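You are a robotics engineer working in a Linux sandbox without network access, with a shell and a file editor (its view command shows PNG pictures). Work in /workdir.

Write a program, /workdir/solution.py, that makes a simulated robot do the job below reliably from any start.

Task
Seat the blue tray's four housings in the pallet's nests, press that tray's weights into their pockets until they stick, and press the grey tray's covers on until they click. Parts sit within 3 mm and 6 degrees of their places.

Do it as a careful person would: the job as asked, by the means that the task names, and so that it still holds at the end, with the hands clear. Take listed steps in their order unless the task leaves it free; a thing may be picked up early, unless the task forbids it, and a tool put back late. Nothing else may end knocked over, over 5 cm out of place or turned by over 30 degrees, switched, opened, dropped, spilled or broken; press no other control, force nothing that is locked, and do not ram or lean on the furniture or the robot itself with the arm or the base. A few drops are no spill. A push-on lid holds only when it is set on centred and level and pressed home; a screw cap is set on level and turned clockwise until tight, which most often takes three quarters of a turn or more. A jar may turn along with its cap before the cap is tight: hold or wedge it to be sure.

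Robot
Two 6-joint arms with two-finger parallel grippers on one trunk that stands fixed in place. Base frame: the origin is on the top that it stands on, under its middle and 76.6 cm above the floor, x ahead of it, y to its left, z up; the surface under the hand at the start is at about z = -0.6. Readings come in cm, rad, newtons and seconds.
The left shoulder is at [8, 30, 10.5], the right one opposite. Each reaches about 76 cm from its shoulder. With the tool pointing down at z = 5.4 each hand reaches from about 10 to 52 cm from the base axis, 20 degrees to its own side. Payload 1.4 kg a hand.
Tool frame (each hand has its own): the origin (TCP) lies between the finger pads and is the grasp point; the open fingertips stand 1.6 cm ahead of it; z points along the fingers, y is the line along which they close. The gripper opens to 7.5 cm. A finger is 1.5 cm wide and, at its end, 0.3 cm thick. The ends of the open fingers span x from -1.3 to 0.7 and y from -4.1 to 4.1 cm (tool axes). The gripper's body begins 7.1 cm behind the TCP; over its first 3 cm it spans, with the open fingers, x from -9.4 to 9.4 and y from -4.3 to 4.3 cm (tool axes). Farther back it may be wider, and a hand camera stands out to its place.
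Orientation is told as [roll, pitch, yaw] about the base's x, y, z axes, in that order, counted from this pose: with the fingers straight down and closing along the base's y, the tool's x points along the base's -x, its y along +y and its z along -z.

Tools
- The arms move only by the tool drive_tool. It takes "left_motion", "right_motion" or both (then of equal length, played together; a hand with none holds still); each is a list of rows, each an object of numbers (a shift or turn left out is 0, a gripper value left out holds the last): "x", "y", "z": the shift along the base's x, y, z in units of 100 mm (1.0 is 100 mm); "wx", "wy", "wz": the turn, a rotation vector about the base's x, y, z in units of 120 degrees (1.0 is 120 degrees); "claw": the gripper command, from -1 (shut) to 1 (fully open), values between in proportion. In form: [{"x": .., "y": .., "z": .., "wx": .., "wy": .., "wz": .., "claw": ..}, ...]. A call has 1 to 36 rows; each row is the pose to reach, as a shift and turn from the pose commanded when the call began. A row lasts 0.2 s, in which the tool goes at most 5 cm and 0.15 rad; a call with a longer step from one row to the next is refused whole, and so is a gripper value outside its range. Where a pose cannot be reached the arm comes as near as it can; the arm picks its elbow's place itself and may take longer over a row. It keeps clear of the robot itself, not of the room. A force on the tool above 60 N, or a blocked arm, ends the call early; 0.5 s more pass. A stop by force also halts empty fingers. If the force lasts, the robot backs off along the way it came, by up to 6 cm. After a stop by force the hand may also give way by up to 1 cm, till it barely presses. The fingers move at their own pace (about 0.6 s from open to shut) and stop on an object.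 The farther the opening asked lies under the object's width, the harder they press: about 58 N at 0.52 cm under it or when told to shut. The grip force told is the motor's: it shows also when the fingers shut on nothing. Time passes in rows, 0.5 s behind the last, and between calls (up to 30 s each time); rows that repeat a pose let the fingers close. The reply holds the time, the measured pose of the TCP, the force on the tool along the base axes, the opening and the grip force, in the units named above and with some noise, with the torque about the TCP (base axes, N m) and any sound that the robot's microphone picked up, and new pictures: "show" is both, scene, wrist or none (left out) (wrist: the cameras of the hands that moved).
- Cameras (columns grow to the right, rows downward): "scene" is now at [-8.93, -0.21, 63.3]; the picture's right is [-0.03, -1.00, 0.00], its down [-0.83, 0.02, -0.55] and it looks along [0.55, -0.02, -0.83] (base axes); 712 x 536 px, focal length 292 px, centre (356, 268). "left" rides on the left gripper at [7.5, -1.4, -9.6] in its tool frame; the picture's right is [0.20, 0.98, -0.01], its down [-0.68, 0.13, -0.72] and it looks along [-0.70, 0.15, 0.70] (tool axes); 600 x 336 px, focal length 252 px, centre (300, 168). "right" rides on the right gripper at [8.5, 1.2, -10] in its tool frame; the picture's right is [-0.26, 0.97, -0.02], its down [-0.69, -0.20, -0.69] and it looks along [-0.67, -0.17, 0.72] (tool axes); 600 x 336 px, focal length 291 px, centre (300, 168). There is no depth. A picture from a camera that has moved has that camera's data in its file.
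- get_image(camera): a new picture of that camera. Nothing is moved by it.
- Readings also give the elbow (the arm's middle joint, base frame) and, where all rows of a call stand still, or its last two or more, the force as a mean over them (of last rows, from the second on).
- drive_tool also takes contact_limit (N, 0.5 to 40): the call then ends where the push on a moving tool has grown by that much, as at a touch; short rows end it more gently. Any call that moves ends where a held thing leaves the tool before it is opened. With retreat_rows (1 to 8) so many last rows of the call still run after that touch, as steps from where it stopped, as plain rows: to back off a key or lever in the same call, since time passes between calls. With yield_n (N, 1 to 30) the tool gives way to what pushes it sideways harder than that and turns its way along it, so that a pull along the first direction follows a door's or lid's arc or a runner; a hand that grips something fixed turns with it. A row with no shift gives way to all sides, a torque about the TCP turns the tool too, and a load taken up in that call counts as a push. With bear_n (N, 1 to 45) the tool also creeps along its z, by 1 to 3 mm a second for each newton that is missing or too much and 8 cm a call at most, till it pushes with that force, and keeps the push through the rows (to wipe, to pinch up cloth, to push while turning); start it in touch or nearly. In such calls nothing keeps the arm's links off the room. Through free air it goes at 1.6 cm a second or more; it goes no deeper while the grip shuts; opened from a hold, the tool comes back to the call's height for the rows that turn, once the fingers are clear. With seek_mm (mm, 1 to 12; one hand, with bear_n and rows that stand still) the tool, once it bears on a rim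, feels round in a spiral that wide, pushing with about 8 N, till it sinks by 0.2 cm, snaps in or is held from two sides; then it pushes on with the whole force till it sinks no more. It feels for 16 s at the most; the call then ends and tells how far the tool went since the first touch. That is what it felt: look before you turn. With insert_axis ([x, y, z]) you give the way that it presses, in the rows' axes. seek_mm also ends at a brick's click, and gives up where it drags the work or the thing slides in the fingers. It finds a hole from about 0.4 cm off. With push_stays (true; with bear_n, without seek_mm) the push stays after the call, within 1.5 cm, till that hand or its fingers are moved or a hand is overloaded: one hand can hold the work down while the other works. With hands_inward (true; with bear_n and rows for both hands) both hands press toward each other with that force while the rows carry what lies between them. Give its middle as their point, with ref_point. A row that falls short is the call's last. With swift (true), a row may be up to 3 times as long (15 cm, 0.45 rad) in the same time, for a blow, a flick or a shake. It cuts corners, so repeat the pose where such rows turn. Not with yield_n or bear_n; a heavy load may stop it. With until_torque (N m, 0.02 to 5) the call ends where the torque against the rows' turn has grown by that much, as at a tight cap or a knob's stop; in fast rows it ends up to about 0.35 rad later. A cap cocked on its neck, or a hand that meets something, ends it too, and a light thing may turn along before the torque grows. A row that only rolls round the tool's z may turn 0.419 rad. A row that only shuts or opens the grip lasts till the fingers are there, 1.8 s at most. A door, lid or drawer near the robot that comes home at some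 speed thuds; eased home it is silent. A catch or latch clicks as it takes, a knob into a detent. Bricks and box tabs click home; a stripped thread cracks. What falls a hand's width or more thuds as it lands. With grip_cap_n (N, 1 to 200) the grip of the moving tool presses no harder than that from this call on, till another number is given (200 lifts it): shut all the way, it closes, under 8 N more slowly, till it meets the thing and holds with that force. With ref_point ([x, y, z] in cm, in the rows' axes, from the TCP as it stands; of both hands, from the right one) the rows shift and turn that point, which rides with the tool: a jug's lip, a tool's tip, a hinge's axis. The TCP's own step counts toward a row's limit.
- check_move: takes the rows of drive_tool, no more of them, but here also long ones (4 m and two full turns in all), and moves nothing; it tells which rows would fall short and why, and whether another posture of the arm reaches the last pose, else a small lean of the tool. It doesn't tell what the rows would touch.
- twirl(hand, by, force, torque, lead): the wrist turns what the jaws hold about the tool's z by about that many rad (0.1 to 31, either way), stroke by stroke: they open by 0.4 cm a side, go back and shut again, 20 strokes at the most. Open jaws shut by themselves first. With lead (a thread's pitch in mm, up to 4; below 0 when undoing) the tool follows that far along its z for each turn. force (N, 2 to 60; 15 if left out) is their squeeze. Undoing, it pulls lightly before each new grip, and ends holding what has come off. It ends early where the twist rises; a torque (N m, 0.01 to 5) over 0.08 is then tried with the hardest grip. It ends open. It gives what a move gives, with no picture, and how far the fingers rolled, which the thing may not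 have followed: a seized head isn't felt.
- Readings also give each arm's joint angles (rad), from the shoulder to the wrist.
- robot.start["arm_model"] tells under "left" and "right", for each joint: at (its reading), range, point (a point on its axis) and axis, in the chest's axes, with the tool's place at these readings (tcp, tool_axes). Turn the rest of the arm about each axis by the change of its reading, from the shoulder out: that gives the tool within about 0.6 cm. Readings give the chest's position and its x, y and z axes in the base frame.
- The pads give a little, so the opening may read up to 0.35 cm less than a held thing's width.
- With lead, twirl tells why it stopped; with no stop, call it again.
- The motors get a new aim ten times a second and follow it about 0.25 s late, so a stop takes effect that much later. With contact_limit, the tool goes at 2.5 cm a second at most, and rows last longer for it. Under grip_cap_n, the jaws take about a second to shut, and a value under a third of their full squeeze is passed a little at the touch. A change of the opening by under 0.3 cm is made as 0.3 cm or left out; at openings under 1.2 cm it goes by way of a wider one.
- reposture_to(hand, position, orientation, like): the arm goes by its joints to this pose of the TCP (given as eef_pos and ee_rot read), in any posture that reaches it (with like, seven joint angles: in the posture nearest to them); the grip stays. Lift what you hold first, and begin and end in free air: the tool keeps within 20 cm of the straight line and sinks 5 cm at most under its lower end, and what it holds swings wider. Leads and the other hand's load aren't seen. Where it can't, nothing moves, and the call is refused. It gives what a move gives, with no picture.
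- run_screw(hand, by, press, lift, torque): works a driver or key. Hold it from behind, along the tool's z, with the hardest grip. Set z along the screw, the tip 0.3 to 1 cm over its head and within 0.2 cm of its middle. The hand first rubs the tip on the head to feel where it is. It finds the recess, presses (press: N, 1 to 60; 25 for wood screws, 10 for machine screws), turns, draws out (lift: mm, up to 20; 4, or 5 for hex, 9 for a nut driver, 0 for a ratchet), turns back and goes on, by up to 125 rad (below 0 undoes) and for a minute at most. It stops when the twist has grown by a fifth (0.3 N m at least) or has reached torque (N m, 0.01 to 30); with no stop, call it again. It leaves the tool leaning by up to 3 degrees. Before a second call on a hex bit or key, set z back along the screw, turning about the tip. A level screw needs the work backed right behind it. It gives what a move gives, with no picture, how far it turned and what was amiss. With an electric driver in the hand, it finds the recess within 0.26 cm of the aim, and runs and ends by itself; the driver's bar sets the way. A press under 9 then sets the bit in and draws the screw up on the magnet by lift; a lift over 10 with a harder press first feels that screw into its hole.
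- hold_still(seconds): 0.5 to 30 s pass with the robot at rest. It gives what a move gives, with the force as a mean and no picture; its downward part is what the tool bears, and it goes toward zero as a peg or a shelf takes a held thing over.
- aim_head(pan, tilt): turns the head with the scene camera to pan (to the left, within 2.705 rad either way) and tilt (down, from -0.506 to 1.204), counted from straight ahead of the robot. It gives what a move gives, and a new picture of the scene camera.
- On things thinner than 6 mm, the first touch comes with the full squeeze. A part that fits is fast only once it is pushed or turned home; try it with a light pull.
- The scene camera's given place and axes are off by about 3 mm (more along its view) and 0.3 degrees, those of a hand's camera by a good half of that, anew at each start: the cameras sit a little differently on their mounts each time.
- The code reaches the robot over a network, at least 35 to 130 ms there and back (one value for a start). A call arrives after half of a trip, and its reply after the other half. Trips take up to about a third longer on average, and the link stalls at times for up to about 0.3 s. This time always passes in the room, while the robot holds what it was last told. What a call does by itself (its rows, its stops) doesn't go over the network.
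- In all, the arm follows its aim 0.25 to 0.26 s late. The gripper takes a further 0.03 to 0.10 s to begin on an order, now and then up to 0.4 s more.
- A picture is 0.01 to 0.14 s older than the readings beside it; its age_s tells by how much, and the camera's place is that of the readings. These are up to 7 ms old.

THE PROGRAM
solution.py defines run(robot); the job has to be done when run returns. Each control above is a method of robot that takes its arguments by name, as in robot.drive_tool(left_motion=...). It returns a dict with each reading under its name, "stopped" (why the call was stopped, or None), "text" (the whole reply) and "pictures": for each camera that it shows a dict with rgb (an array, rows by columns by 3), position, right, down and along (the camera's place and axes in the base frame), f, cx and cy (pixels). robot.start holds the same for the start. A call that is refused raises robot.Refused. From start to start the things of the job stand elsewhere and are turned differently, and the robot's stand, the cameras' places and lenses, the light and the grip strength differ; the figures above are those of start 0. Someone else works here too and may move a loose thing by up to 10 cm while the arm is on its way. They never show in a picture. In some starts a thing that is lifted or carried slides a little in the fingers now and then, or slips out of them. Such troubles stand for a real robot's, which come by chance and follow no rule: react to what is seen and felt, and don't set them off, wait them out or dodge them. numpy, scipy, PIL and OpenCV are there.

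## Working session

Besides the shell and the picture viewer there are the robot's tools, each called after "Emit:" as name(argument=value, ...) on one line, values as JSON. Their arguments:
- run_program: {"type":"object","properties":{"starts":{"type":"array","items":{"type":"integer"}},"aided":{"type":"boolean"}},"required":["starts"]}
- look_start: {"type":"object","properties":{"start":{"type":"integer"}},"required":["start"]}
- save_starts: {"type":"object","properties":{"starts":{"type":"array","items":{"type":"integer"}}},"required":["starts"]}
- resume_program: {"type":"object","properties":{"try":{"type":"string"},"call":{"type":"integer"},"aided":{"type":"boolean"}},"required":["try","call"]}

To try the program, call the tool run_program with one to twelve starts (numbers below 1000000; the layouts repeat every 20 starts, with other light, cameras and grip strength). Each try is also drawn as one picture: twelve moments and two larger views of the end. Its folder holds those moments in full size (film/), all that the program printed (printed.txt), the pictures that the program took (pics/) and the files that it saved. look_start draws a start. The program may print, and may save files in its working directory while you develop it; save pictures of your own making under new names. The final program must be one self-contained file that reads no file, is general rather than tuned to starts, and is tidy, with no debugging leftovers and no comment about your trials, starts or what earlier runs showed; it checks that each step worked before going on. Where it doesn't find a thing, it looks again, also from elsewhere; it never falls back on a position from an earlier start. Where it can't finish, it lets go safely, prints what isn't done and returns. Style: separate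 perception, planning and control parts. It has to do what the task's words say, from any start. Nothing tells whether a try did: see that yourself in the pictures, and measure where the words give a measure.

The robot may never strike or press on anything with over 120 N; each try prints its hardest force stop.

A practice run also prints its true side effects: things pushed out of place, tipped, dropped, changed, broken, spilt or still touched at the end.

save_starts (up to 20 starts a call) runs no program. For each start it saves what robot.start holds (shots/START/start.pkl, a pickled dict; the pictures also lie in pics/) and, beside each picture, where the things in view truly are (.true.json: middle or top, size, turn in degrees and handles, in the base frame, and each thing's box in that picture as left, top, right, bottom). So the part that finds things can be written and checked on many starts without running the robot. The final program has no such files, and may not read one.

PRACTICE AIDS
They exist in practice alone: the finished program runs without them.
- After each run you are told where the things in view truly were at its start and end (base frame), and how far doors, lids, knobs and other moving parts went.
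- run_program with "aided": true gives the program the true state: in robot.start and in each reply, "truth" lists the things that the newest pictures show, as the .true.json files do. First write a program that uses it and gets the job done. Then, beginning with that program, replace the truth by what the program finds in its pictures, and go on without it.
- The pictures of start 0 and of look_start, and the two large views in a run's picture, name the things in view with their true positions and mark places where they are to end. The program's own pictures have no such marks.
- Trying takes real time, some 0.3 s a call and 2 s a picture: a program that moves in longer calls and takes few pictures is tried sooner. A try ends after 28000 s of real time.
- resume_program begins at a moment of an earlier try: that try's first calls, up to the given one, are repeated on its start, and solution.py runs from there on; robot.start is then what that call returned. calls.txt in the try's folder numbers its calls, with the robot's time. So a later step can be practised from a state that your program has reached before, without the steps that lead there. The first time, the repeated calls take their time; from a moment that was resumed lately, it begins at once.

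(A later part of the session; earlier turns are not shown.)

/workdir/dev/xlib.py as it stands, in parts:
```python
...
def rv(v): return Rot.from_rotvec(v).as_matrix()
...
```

View /workdir/runs/002_start0/film.png

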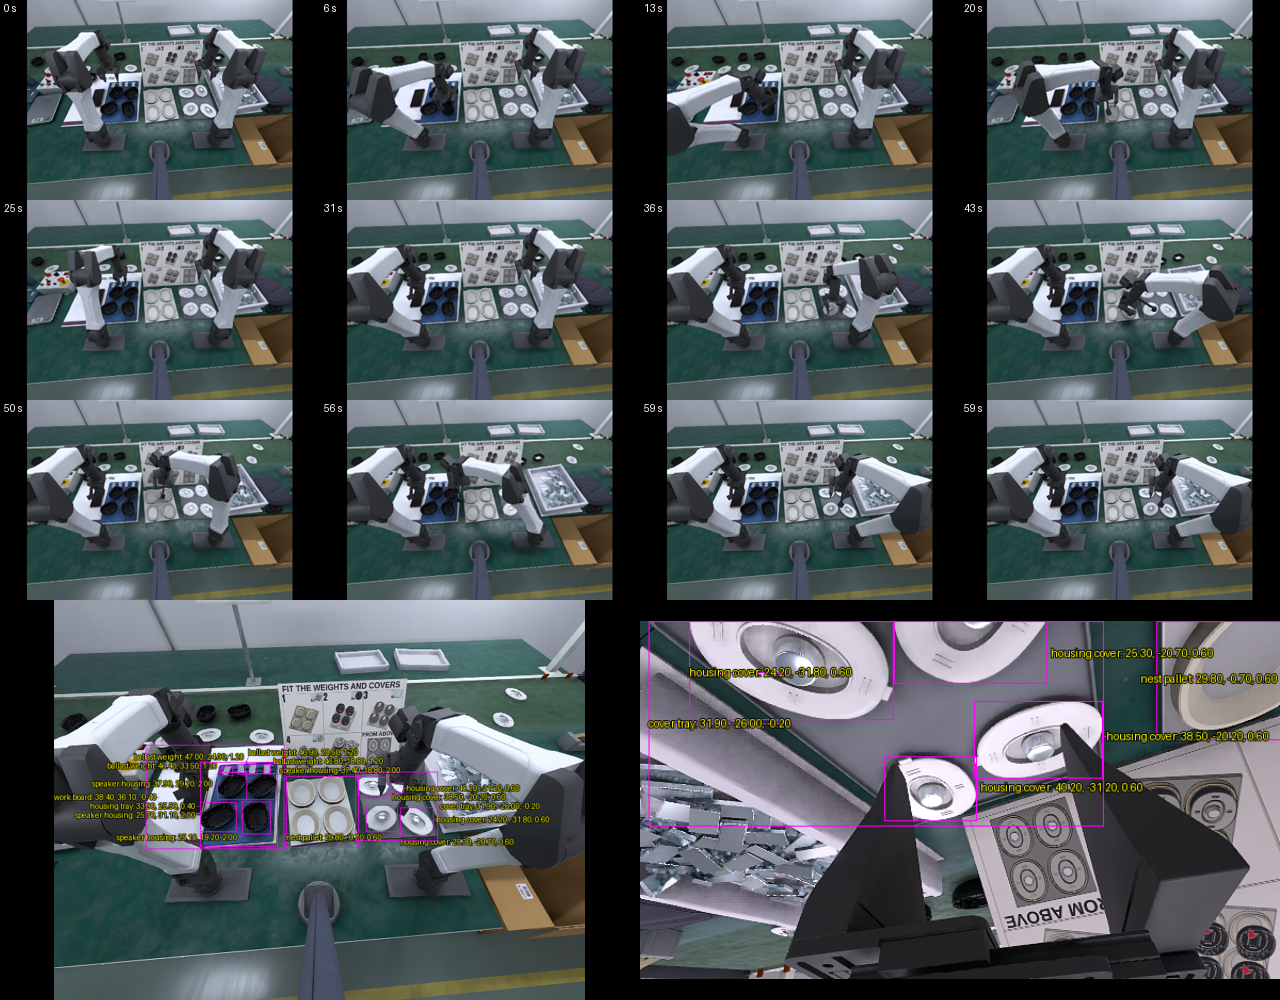

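```bash
cd /workdir; cat > dev/mont.py <<'E'
import sys,pickle,cv2,numpy as np
def mont(ims,cols,out):
    h=max(i.shape[0] for i in ims);w=max(i.shape[1] for i in ims)
    ims=[cv2.copyMakeBorder(i,0,h-i.shape[0],0,w-i.shape[1],0) for i in ims]
    while len(ims)%cols: ims.append(ims[0]*0)
    cv2.imwrite(out,np.vstack([np.hstack(ims[i:i+cols]) for i in range(0,len(ims),cols)])[...,::-1])
def gam(im,g=.6): return (255*(im/255.)**g).astype(np.uint8)
def lab(im,t): im=np.ascontiguousarray(im).copy(); cv2.putText(im,str(t),(4,16),0,.55,(255,255,0),2); return im
E
python3 -c "
import sys; sys.path.insert(0,'dev')
from mont import *
L=pickle.load(open('runs/002_start0/log.pkl','rb'))
mont([lab(gam(L[i][1]['pictures']['left']['rgb'],.7),i) for i in (2,3,4,5,6,7,9,13,14,15)],2,'v/a.png')
mont([lab(L[i][1]['pictures']['right']['rgb'],i) for i in (17,18,19,20,21,22,23,24,25,26)],2,'v/b.png')
"
```

```text
(no output)
```

View /workdir/v/a.png

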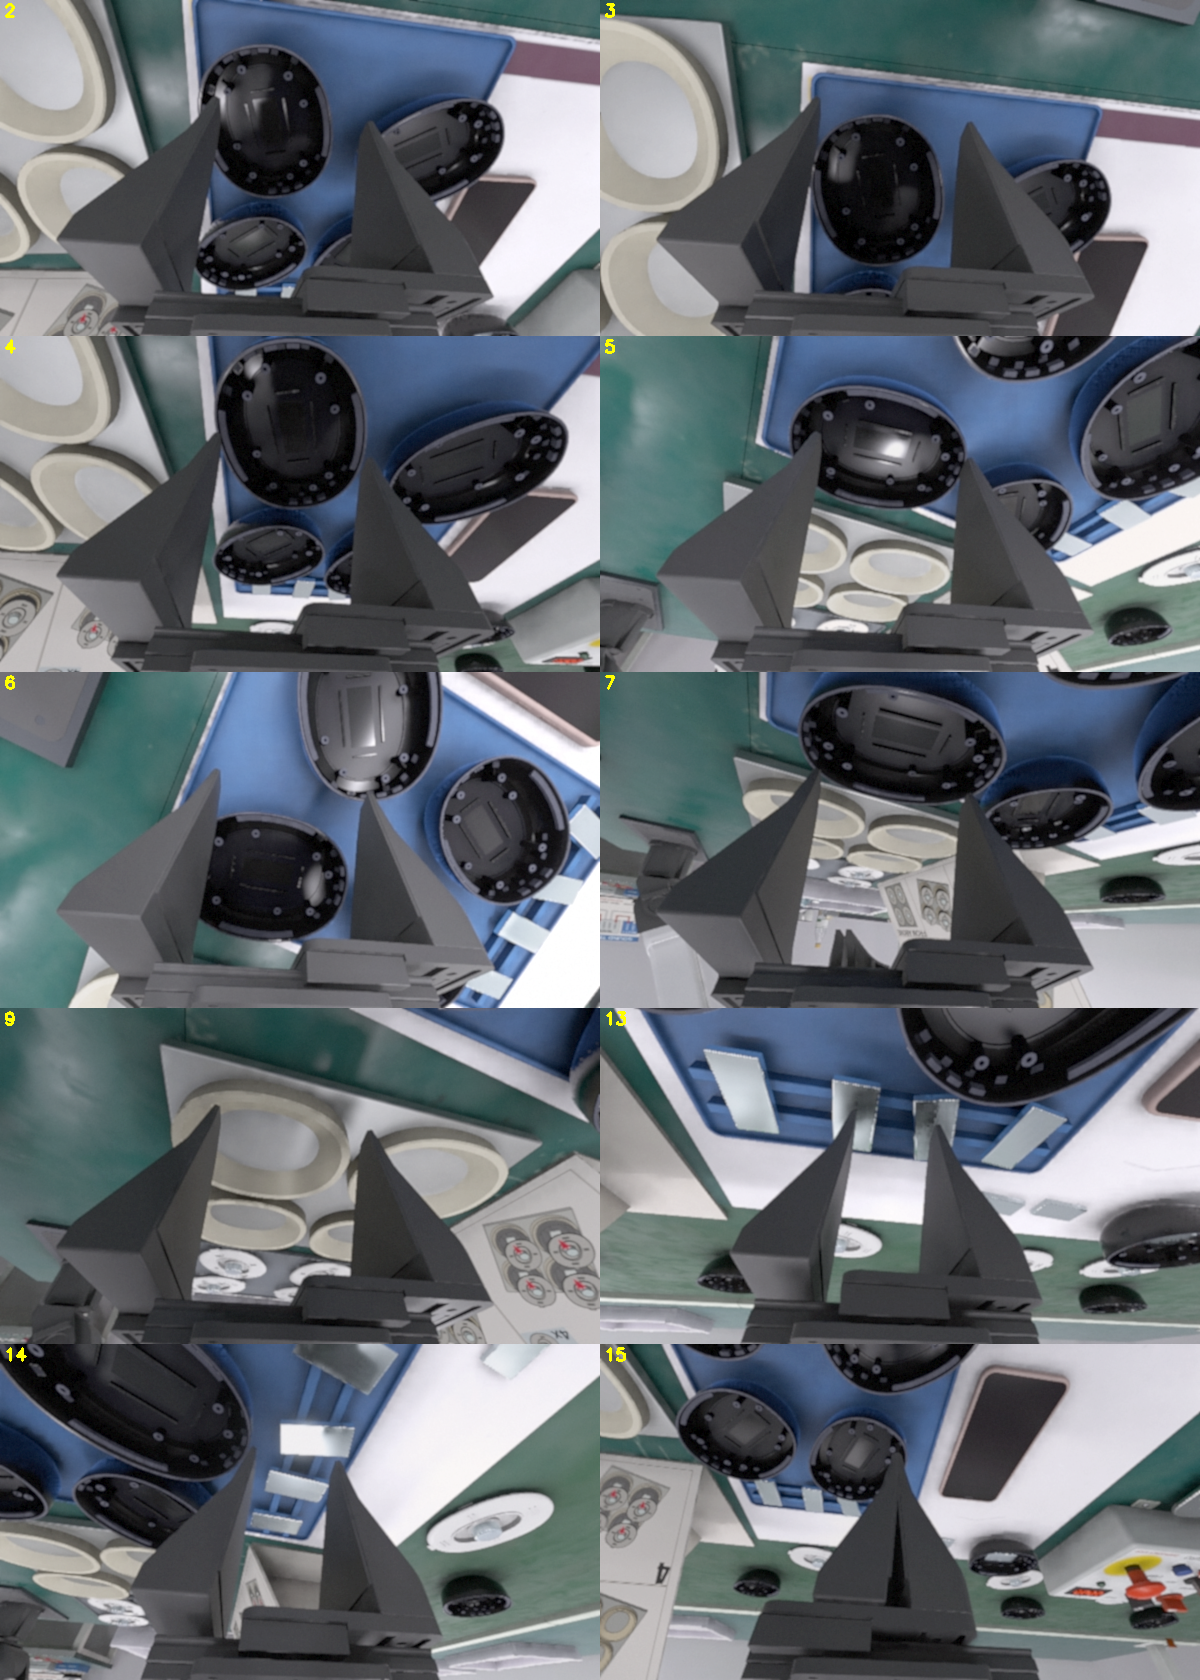

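View /workdir/v/b.png

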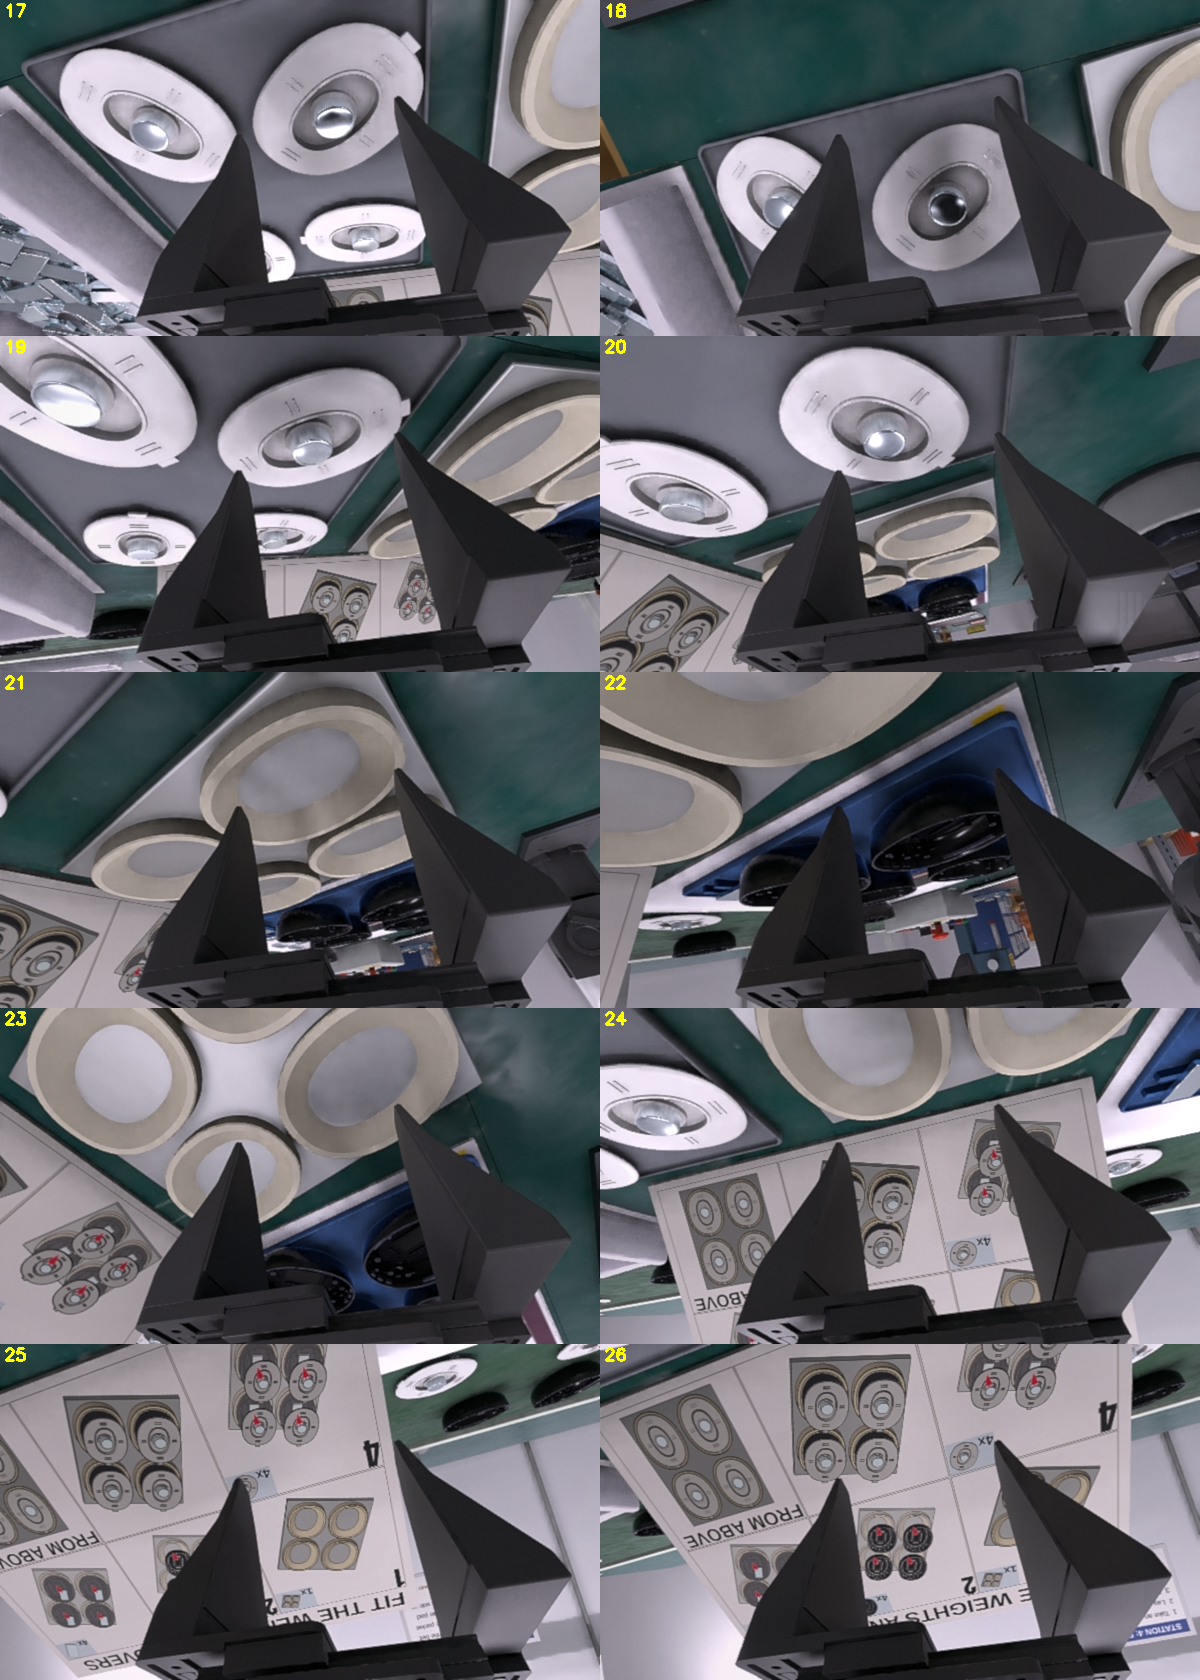

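```bash
cd /workdir; python3 -c "
import sys; sys.path.insert(0,'dev')
from mont import *
L=pickle.load(open('runs/002_start0/log.pkl','rb'))
def c(i,h,x,y,w=230,hh=180,g=.5,k=3): return cv2.resize(gam(L[i][1]['pictures'][h]['rgb'][y:y+hh,x:x+w],g),None,fx=k,fy=k,interpolation=cv2.INTER_CUBIC)
mont([c(4,'left',180,0),c(5,'left',170,20),c(7,'left',185,0),c(14,'left',20,0),c(22,'right',200,60),c(25,'right',0,40,g=1)],2,'v/a.png')
"
```

```text
(no output)
```

View /workdir/v/a.png

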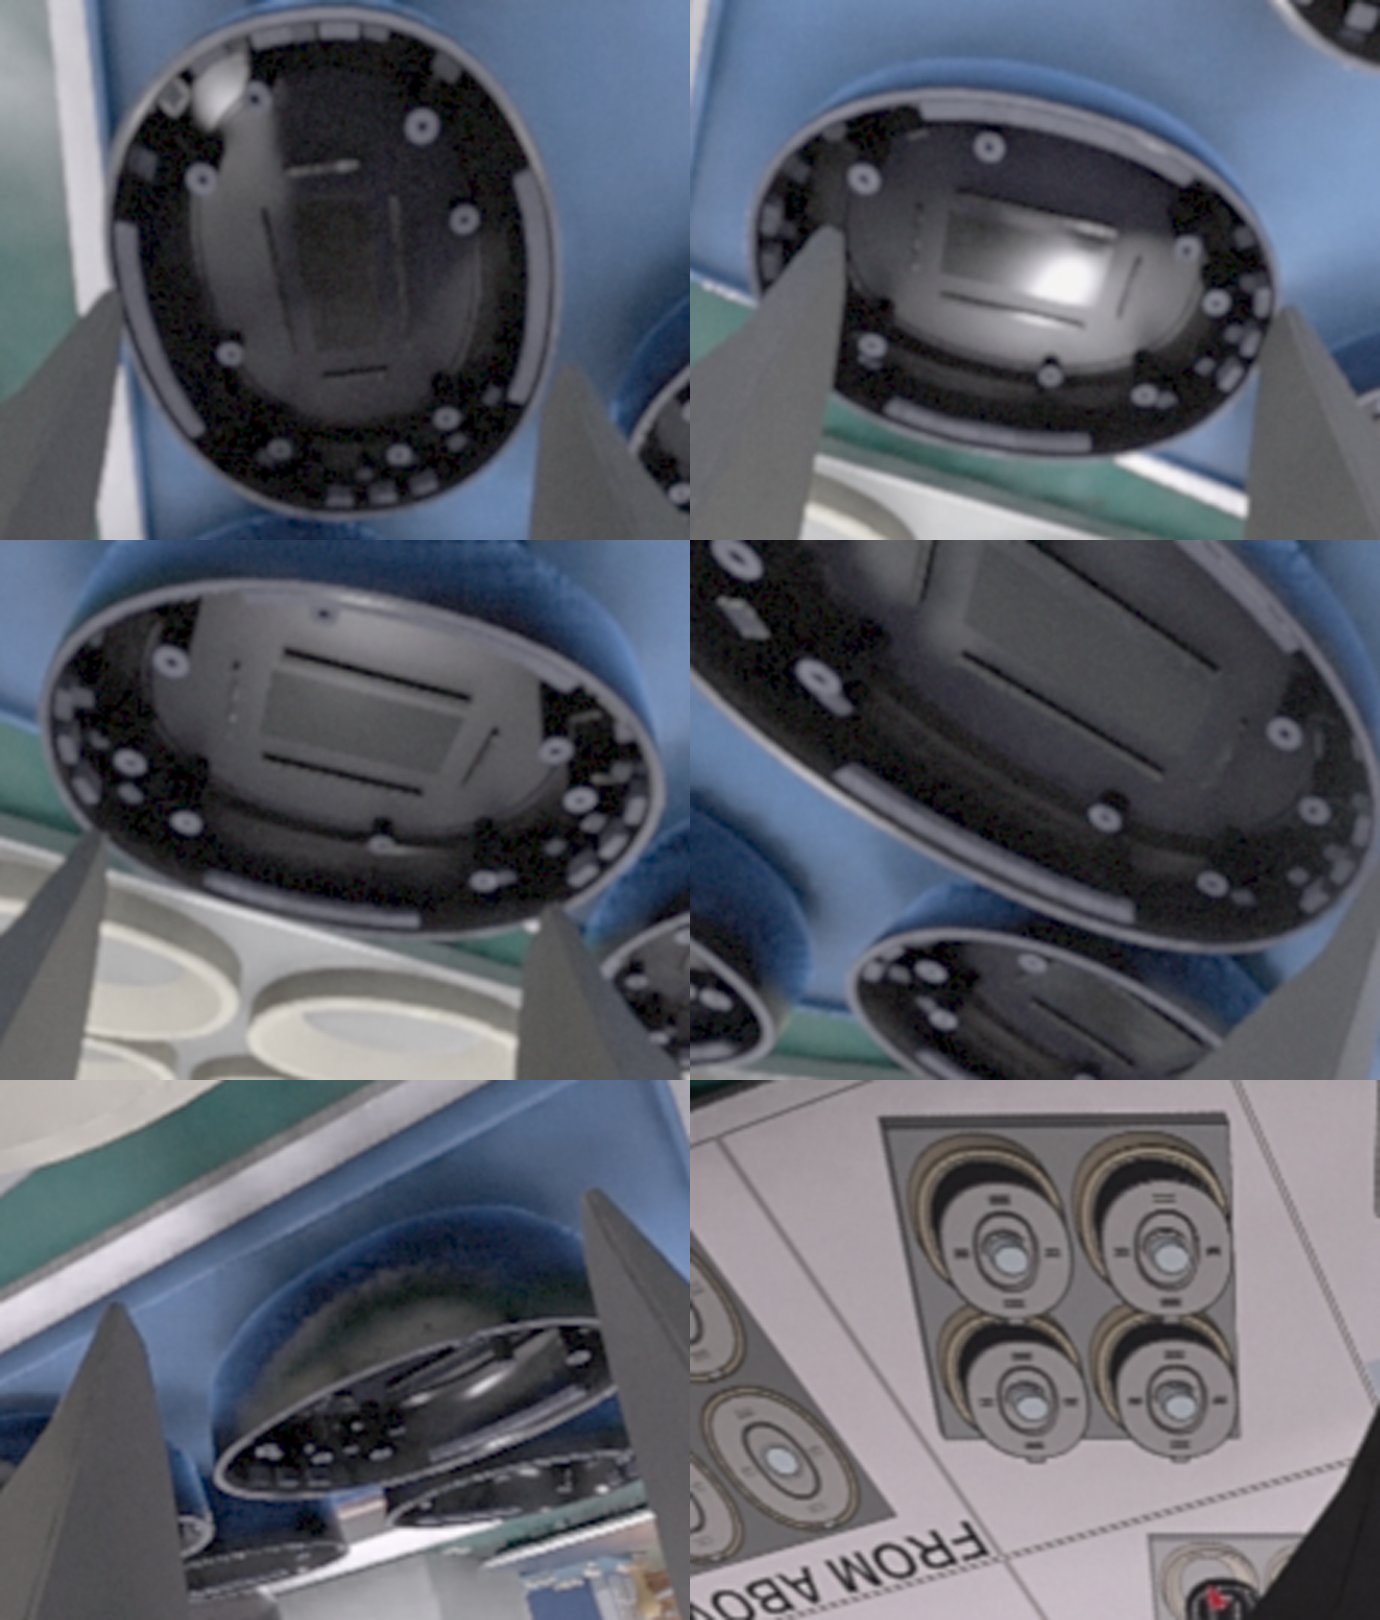

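Emit:
look_start(start=3)

```text
time: 0.0
left_eef_pos: [39.98, 29.65, 13.03]
left_ee_rot: [-0.009, -0.007, 0.009]
left_contact_force: [-0.5, 0.1, 0.0]
left_torque: [-0.05, 0.01, 0.04]
left_opening: 7.5
left_grasp_force: 0.1
left_joint angles: [0.003, 0.435, 0.0, 1.272, 1.428, 1.562, 0.012]
left_elbow: [19.09, 29.9, 34.5]
right_eef_pos: [39.92, -29.65, 13.06]
right_ee_rot: [0.009, -0.005, -0.007]
right_contact_force: [-0.5, -0.2, -0.4]
right_torque: [0.0, -0.02, 0.0]
right_opening: 7.5
right_grasp_force: 0.1
right_joint angles: [0.003, 0.435, 0.0, 1.271, 1.429, 1.562, 0.01]
right_elbow: [19.11, -29.87, 34.49]
chest position: [0.0, 0.01, 10.51]
chest axes: [[1.0, 0.0, 0.0], [0.0, 1.0, 0.0], [0.0, 0.0, 1.0]]
head pan, tilt: [-0.421, 0.956]
pictures: runs/003_start3/pics/000_scene.png, runs/003_start3/pics/000_right.png, runs/003_start3/pics/000_left.png
```

View /workdir/runs/003_start3/pics/000_scene.png

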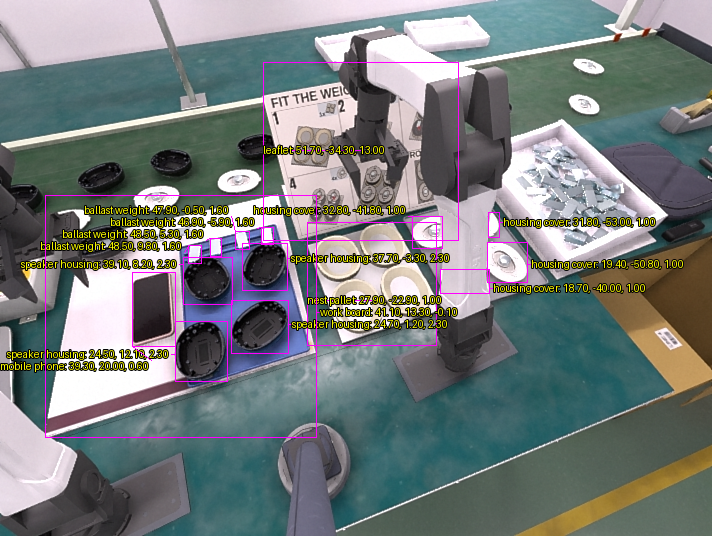

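```bash
cd /workdir; cat > dev/geo.py <<'E'
import sys; sys.path.insert(0,'/workdir/dev')
from mont import *
from xlib import *
from scipy.optimize import least_squares
def cam(p):
    R=np.array([p['right'],p['down'],p['along']],float).T
    u,_,vt=np.linalg.svd(R)
    return np.array(p['position'],float),u@vt,p['f'],np.array([p['cx'],p['cy']])
def proj(c,P):
    q=(np.atleast_2d(P)-c[0])@c[1]; z=np.where(q[:,2:]>1,q[:,2:],np.nan)
    return q[:,:2]/z*c[2]+c[3]-.5
def sup(a,b,z,n=2.3,k=120):
    t=np.linspace(0,2*np.pi,k,endpoint=False); r=(abs(np.cos(t)/a)**n+abs(np.sin(t)/b)**n)**(-1/n)
    return np.c_[r*np.cos(t),r*np.sin(t),np.full(k,z)]
def rect(a,b,z,k=20):
    t=np.linspace(-1,1,k,endpoint=False);o=np.ones(k)
    return np.c_[a*np.r_[t,o,-t,-o],b*np.r_[-o,t,o,-t],np.full(4*k,z)]
def put(P,t): return P@rv([0,0,np.radians(t['yaw'])]).T+t['centre']
def dots(im,uv,col,k=1,r=1):
    for u in uv:
        if np.isfinite(u).all() and abs(u).max()<5000: cv2.circle(im,tuple(np.round((u+.5)*k-.5).astype(int)),r,col,-1)
def outline(t):
    n=t['name'];s=np.array(t['size'])/2
    if n=='speaker housing': return put(sup(s[0],s[1],s[2]),t)
    if n=='housing cover': return put(sup(5.2,s[1],-.4),t)
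    if n=='nest pallet': return put(rect(s[0],s[1],-s[2]),t)
    return put(rect(*s),t)
E
python3 -c "
import sys; sys.path.insert(0,'dev')
from geo import *
L=pickle.load(open('runs/002_start0/log.pkl','rb'))
o=[]
for i,h in [(2,'left'),(5,'left'),(8,'left'),(13,'left'),(17,'right'),(20,'right'),(21,'right'),(23,'right')]:
    p=L[i][1]['pictures'][h]; im=p['rgb'].copy()
    for t in L[0][1]['truth']: dots(im,proj(cam(p),outline(t)),(255,0,0))
    o.append(lab(im,i))
mont(o,2,'v/a.png')
print(L[5][1]['truth'],{k:v for k,v in L[5][1]['pictures']['left'].items() if k!='rgb'})
"; ls runs/002_start0/pics | tail -5
```

```text
[{'name': 'nest pallet', 'centre': [29.8, -0.7, 0.6], 'size': [21.0, 25.0, 2.6], 'yaw': -83.0, 'tilt': 0, 'foot_top_z': [-0.6, 1.9]}, {'name': 'speaker housing', 'centre': [25.1, 19.2, 2.0], 'size': [10.6, 8.5, 3.6], 'yaw': 17.0, 'tilt': 0, 'foot_top_z': [0.2, 3.8]}, {'name': 'speaker housing', 'centre': [25.7, 31.1, 2.0], 'size': [10.6, 8.5, 3.6], 'yaw': -54.0, 'tilt': 0, 'foot_top_z': [0.2, 3.8]}, {'name': 'speaker housing', 'centre': [37.4, 18.8, 2.0], 'size': [10.6, 8.5, 3.6], 'yaw': 135.0, 'tilt': 0, 'foot_top_z': [0.1, 3.8]}, {'name': 'speaker housing', 'centre': [37.9, 29.2, 2.0], 'size': [10.6, 8.5, 3.6], 'yaw': 157.0, 'tilt': 0, 'foot_top_z': [0.2, 3.8]}, {'name': 'ballast weight', 'centre': [46.8, 18.8, 1.2], 'size': [4.4, 2.2, 0.5], 'yaw': -177.0, 'tilt': 0, 'foot_top_z': [1.0, 1.5]}, {'name': 'housing cover', 'centre': [38.5, -20.2, 0.6], 'size': [11.0, 8.5, 1.8], 'yaw': -95.0, 'tilt': 0, 'foot_top_z': [-0.2, 1.5]}, {'name': 'ballast weight', 'centre': [47.0, 24.0, 1.2], 'size': [4.4, 2.2, 0.5], 'yaw': -179.0, 'tilt': 0, 'foot_top_z': [1.0, 1.5]}, {'name': 'housing cover', 'centre': [40.2, -31.2, 0.6], 'size': [11.0, 8.5, 1.8], 'yaw': 178.0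, 'tilt': 0, 'foot_top_z': [-0.2, 1.5]}, {'name': 'ballast weight', 'centre': [46.9, 28.5, 1.2], 'size': [4.4, 2.2, 0.5], 'yaw': -164.0, 'tilt': 0, 'foot_top_z': [1.0, 1.5]}, {'name': 'housing cover', 'centre': [25.3, -20.7, 0.6], 'size': [11.0, 8.5, 1.8], 'yaw': 127.0, 'tilt': 0, 'foot_top_z': [-0.2, 1.5]}, {'name': 'ballast weight', 'centre': [46.4, 33.5, 1.2], 'size': [4.4, 2.2, 0.5], 'yaw': 172.0, 'tilt': 0, 'foot_top_z': [1.0, 1.5]}, {'name': 'housing cover', 'centre': [24.2, -31.8, 0.6], 'size': [11.0, 8.5, 1.8], 'yaw': 38.0, 'tilt': 0, 'foot_top_z': [-0.2, 1.5]}, {'name': 'housing tray', 'centre': [33.9, 25.5, 0.4], 'size': [22.0, 33.0, 1.2], 'yaw': 93.0, 'tilt': 0, 'foot_top_z': [-0.2, 1.0]}, {'name': 'cover tray', 'centre': [31.9, -26.0, -0.2], 'size': [22.0, 27.0, 0.9], 'yaw': -88.0, 'tilt': 0, 'foot_top_z': [-0.6, 0.3]}, {'name': 'steel weight', 'centre': [35.4, -45.0, 0.9], 'size': [4.4, 2.2, 0.5], 'yaw': -3.0, 'tilt': 15, 'foot_top_z': [0.4, 1.5]}] {'position': array([21.23, 27.36, 16.53]), 'right': array([0.847, 0.532, 0.004]), 'down': array([ 0.367, -0.589,  0.72 ]), 'along': array([ 0.385, -0.608, -0.694]), 'f': 252.5, 'cx': 300.0, 'cy': 168.0, 'age_s': 0.029}
037_right.png
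037_scene.json
037_scene.png
038_right.json
038_right.png
```

View /workdir/v/a.png

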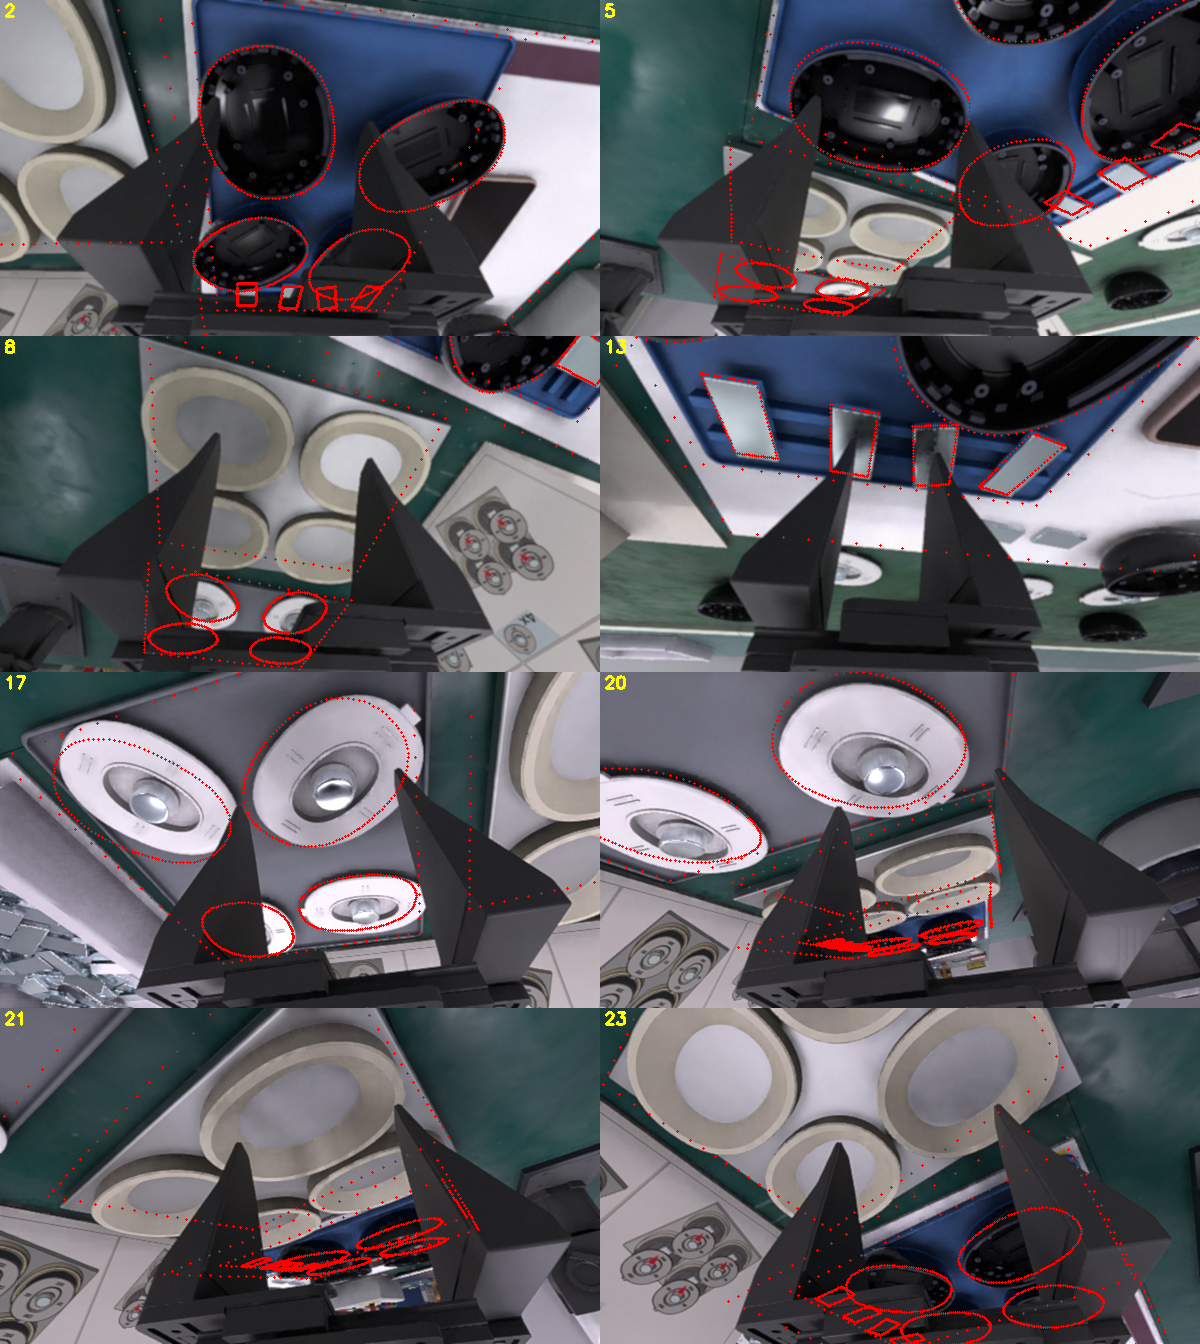

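Emit:
save_starts(starts=[20,21,22,23,24,25,26,27,28,29,30,31,32,33,34,35,36,37,38,39])

```text
shots/20: start.pkl, pics/000_scene.true.json, pics/000_right.true.json, pics/000_left.true.json
shots/21: start.pkl, pics/000_scene.true.json, pics/000_right.true.json, pics/000_left.true.json
shots/22: start.pkl, pics/000_scene.true.json, pics/000_right.true.json, pics/000_left.true.json
shots/23: start.pkl, pics/000_scene.true.json, pics/000_right.true.json, pics/000_left.true.json
shots/24: start.pkl, pics/000_scene.true.json, pics/000_right.true.json, pics/000_left.true.json
shots/25: start.pkl, pics/000_scene.true.json, pics/000_right.true.json, pics/000_left.true.json
shots/26: start.pkl, pics/000_scene.true.json, pics/000_right.true.json, pics/000_left.true.json
shots/27: start.pkl, pics/000_scene.true.json, pics/000_right.true.json, pics/000_left.true.json
shots/28: start.pkl, pics/000_scene.true.json, pics/000_right.true.json, pics/000_left.true.json
shots/29: start.pkl, pics/000_scene.true.json, pics/000_right.true.json, pics/000_left.true.json
shots/30: start.pkl, pics/000_scene.true.json, pics/000_right.true.json, pics/000_left.true.json
shots/31: start.pkl, pics/000_scene.true.json, pics/000_right.true.json, pics/000_left.true.json
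shots/32: start.pkl, pics/000_scene.true.json, pics/000_right.true.json, pics/000_left.true.json
shots/33: start.pkl, pics/000_scene.true.json, pics/000_right.true.json, pics/000_left.true.json
shots/34: start.pkl, pics/000_scene.true.json, pics/000_right.true.json, pics/000_left.true.json
shots/35: start.pkl, pics/000_scene.true.json, pics/000_right.true.json, pics/000_left.true.json
shots/36: start.pkl, pics/000_scene.true.json, pics/000_right.true.json, pics/000_left.true.json
shots/37: start.pkl, pics/000_scene.true.json, pics/000_right.true.json, pics/000_left.true.json
shots/38: start.pkl, pics/000_scene.true.json, pics/000_right.true.json, pics/000_left.true.json
shots/39: start.pkl, pics/000_scene.true.json, pics/000_right.true.json, pics/000_left.true.json
```

```bash
cd /workdir; cat >> dev/geo.py <<'E'
import json
def shot(s):
    T={}
    for c in ('scene','left','right'):
        for x in json.load(open(f'/workdir/shots/{s}/pics/000_{c}.true.json'))['things']: T.setdefault((x['name'],tuple(x['centre'])),x)
    return pickle.load(open(f'/workdir/shots/{s}/start.pkl','rb')),list(T.values())
E
python3 -c "
import sys; sys.path.insert(0,'dev')
from geo import *
o=[]
for s in range(20,40):
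    d,T=shot(s)
    print(s,[(t['centre'],t['yaw']) for t in T if t['name'] in('nest pallet','leaflet')],{(t['name'][:9],*t['size']) for t in T if t['name'] in ('nest pallet','speaker housing','housing cover','ballast weight')})
for s in range(1,16):
    d,T=shot(s)
    p=d['pictures']['left']; im=p['rgb'].copy()
    for t in T: dots(im,proj(cam(p),outline(t)),(255,0,0))
    o.append(lab(im[:240,:500],s))
mont(o,3,'v/a.png')
"
```

```text
20 [([29.8, -0.7, 0.6], -83.0)] {('speaker h', 10.6, 8.5, 3.6), ('nest pall', 21.0, 25.0, 2.6), ('ballast w', 4.4, 2.2, 0.5), ('housing c', 11.0, 8.5, 1.8)}
21 [([29.7, -1.2, 0.9], -92.0)] {('speaker h', 10.6, 8.5, 3.6), ('nest pall', 21.0, 25.0, 2.6), ('ballast w', 4.4, 2.2, 0.5), ('housing c', 11.0, 8.5, 1.8)}
22 [([29.4, 3.7, 1.2], -93.0)] {('speaker h', 10.6, 8.5, 3.6), ('nest pall', 21.0, 25.0, 2.6), ('ballast w', 4.4, 2.2, 0.5), ('housing c', 11.0, 8.5, 1.8)}
23 [([27.9, -22.9, 1.0], -94.0), ([51.7, -34.3, 13.0], -96.0)] {('speaker h', 10.6, 8.5, 3.6), ('nest pall', 21.0, 25.0, 2.6), ('ballast w', 4.4, 2.2, 0.5), ('housing c', 11.0, 8.5, 1.8)}
24 [([30.8, -7.8, 0.4], -91.0)] {('speaker h', 10.6, 8.5, 3.6), ('nest pall', 21.0, 25.0, 2.6), ('ballast w', 4.4, 2.2, 0.5), ('housing c', 11.0, 8.5, 1.8)}
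25 [([34.6, 1.7, 1.0], -86.0)] {('speaker h', 10.6, 8.5, 3.6), ('nest pall', 21.0, 25.0, 2.6), ('ballast w', 4.4, 2.2, 0.5), ('housing c', 11.0, 8.5, 1.8)}
26 [([32.3, -2.8, 0.4], -90.0)] {('speaker h', 10.6, 8.5, 3.6), ('nest pall', 21.0, 25.0, 2.6), ('ballast w', 4.4, 2.2, 0.5), ('housing c', 11.0, 8.5, 1.8)}
27 [([34.1, 5.3, 0.9], -93.0)] {('speaker h', 10.6, 8.5, 3.6), ('nest pall', 21.0, 25.0, 2.6), ('ballast w', 4.4, 2.2, 0.5), ('housing c', 11.0, 8.5, 1.8)}
28 [([33.9, 7.4, 1.3], -93.0)] {('speaker h', 10.6, 8.5, 3.6), ('nest pall', 21.0, 25.0, 2.6), ('ballast w', 4.4, 2.2, 0.5), ('housing c', 11.0, 8.5, 1.8)}
29 [([33.4, 7.2, 0.9], -80.0)] {('speaker h', 10.6, 8.5, 3.6), ('nest pall', 21.0, 25.0, 2.6), ('ballast w', 4.4, 2.2, 0.5), ('housing c', 11.0, 8.5, 1.8)}
30 [([34.0, -8.3, 0.7], -96.0)] {('speaker h', 10.6, 8.5, 3.6), ('nest pall', 21.0, 25.0, 2.6), ('ballast w', 4.4, 2.2, 0.5), ('housing c', 11.0, 8.5, 1.8)}
31 [([25.9, -9.3, 0.5], -90.0), ([51.5, -22.4, 12.5], -96.0)] {('speaker h', 10.6, 8.5, 3.6), ('nest pall', 21.0, 25.0, 2.6), ('ballast w', 4.4, 2.2, 0.5), ('housing c', 11.0, 8.5, 1.8)}
32 [([29.8, 1.5, 1.0], -83.0)] {('speaker h', 10.6, 8.5, 3.6), ('nest pall', 21.0, 25.0, 2.6), ('ballast w', 4.4, 2.2, 0.5), ('housing c', 11.0, 8.5, 1.8)}
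33 [([33.0, 7.0, 0.6], -91.0)] {('speaker h', 10.6, 8.5, 3.6), ('nest pall', 21.0, 25.0, 2.6), ('ballast w', 4.4, 2.2, 0.5), ('housing c', 11.0, 8.5, 1.8)}
34 [([33.1, 4.2, 1.1], -96.0)] {('speaker h', 10.6, 8.5, 3.6), ('nest pall', 21.0, 25.0, 2.6), ('ballast w', 4.4, 2.2, 0.5), ('housing c', 11.0, 8.5, 1.8)}
35 [([33.9, 5.6, 0.7], -86.0)] {('speaker h', 10.6, 8.5, 3.6), ('nest pall', 21.0, 25.0, 2.6), ('ballast w', 4.4, 2.2, 0.5), ('housing c', 11.0, 8.5, 1.8)}
36 [([32.1, 4.9, 0.4], -86.0)] {('speaker h', 10.6, 8.5, 3.6), ('nest pall', 21.0, 25.0, 2.6), ('ballast w', 4.4, 2.2, 0.5), ('housing c', 11.0, 8.5, 1.8)}
37 [([32.7, 1.1, 0.4], -89.0)] {('speaker h', 10.6, 8.5, 3.6), ('nest pall', 21.0, 25.0, 2.6), ('ballast w', 4.4, 2.2, 0.5), ('housing c', 11.0, 8.5, 1.8)}
38 [([30.5, -2.6, 1.1], -91.0)] {('speaker h', 10.6, 8.5, 3.6), ('nest pall', 21.0, 25.0, 2.6), ('ballast w', 4.4, 2.2, 0.5), ('housing c', 11.0, 8.5, 1.8)}
39 [([31.4, -10.0, 0.7], -88.0)] {('speaker h', 10.6, 8.5, 3.6), ('nest pall', 21.0, 25.0, 2.6), ('ballast w', 4.4, 2.2, 0.5), ('housing c', 11.0, 8.5, 1.8)}
```

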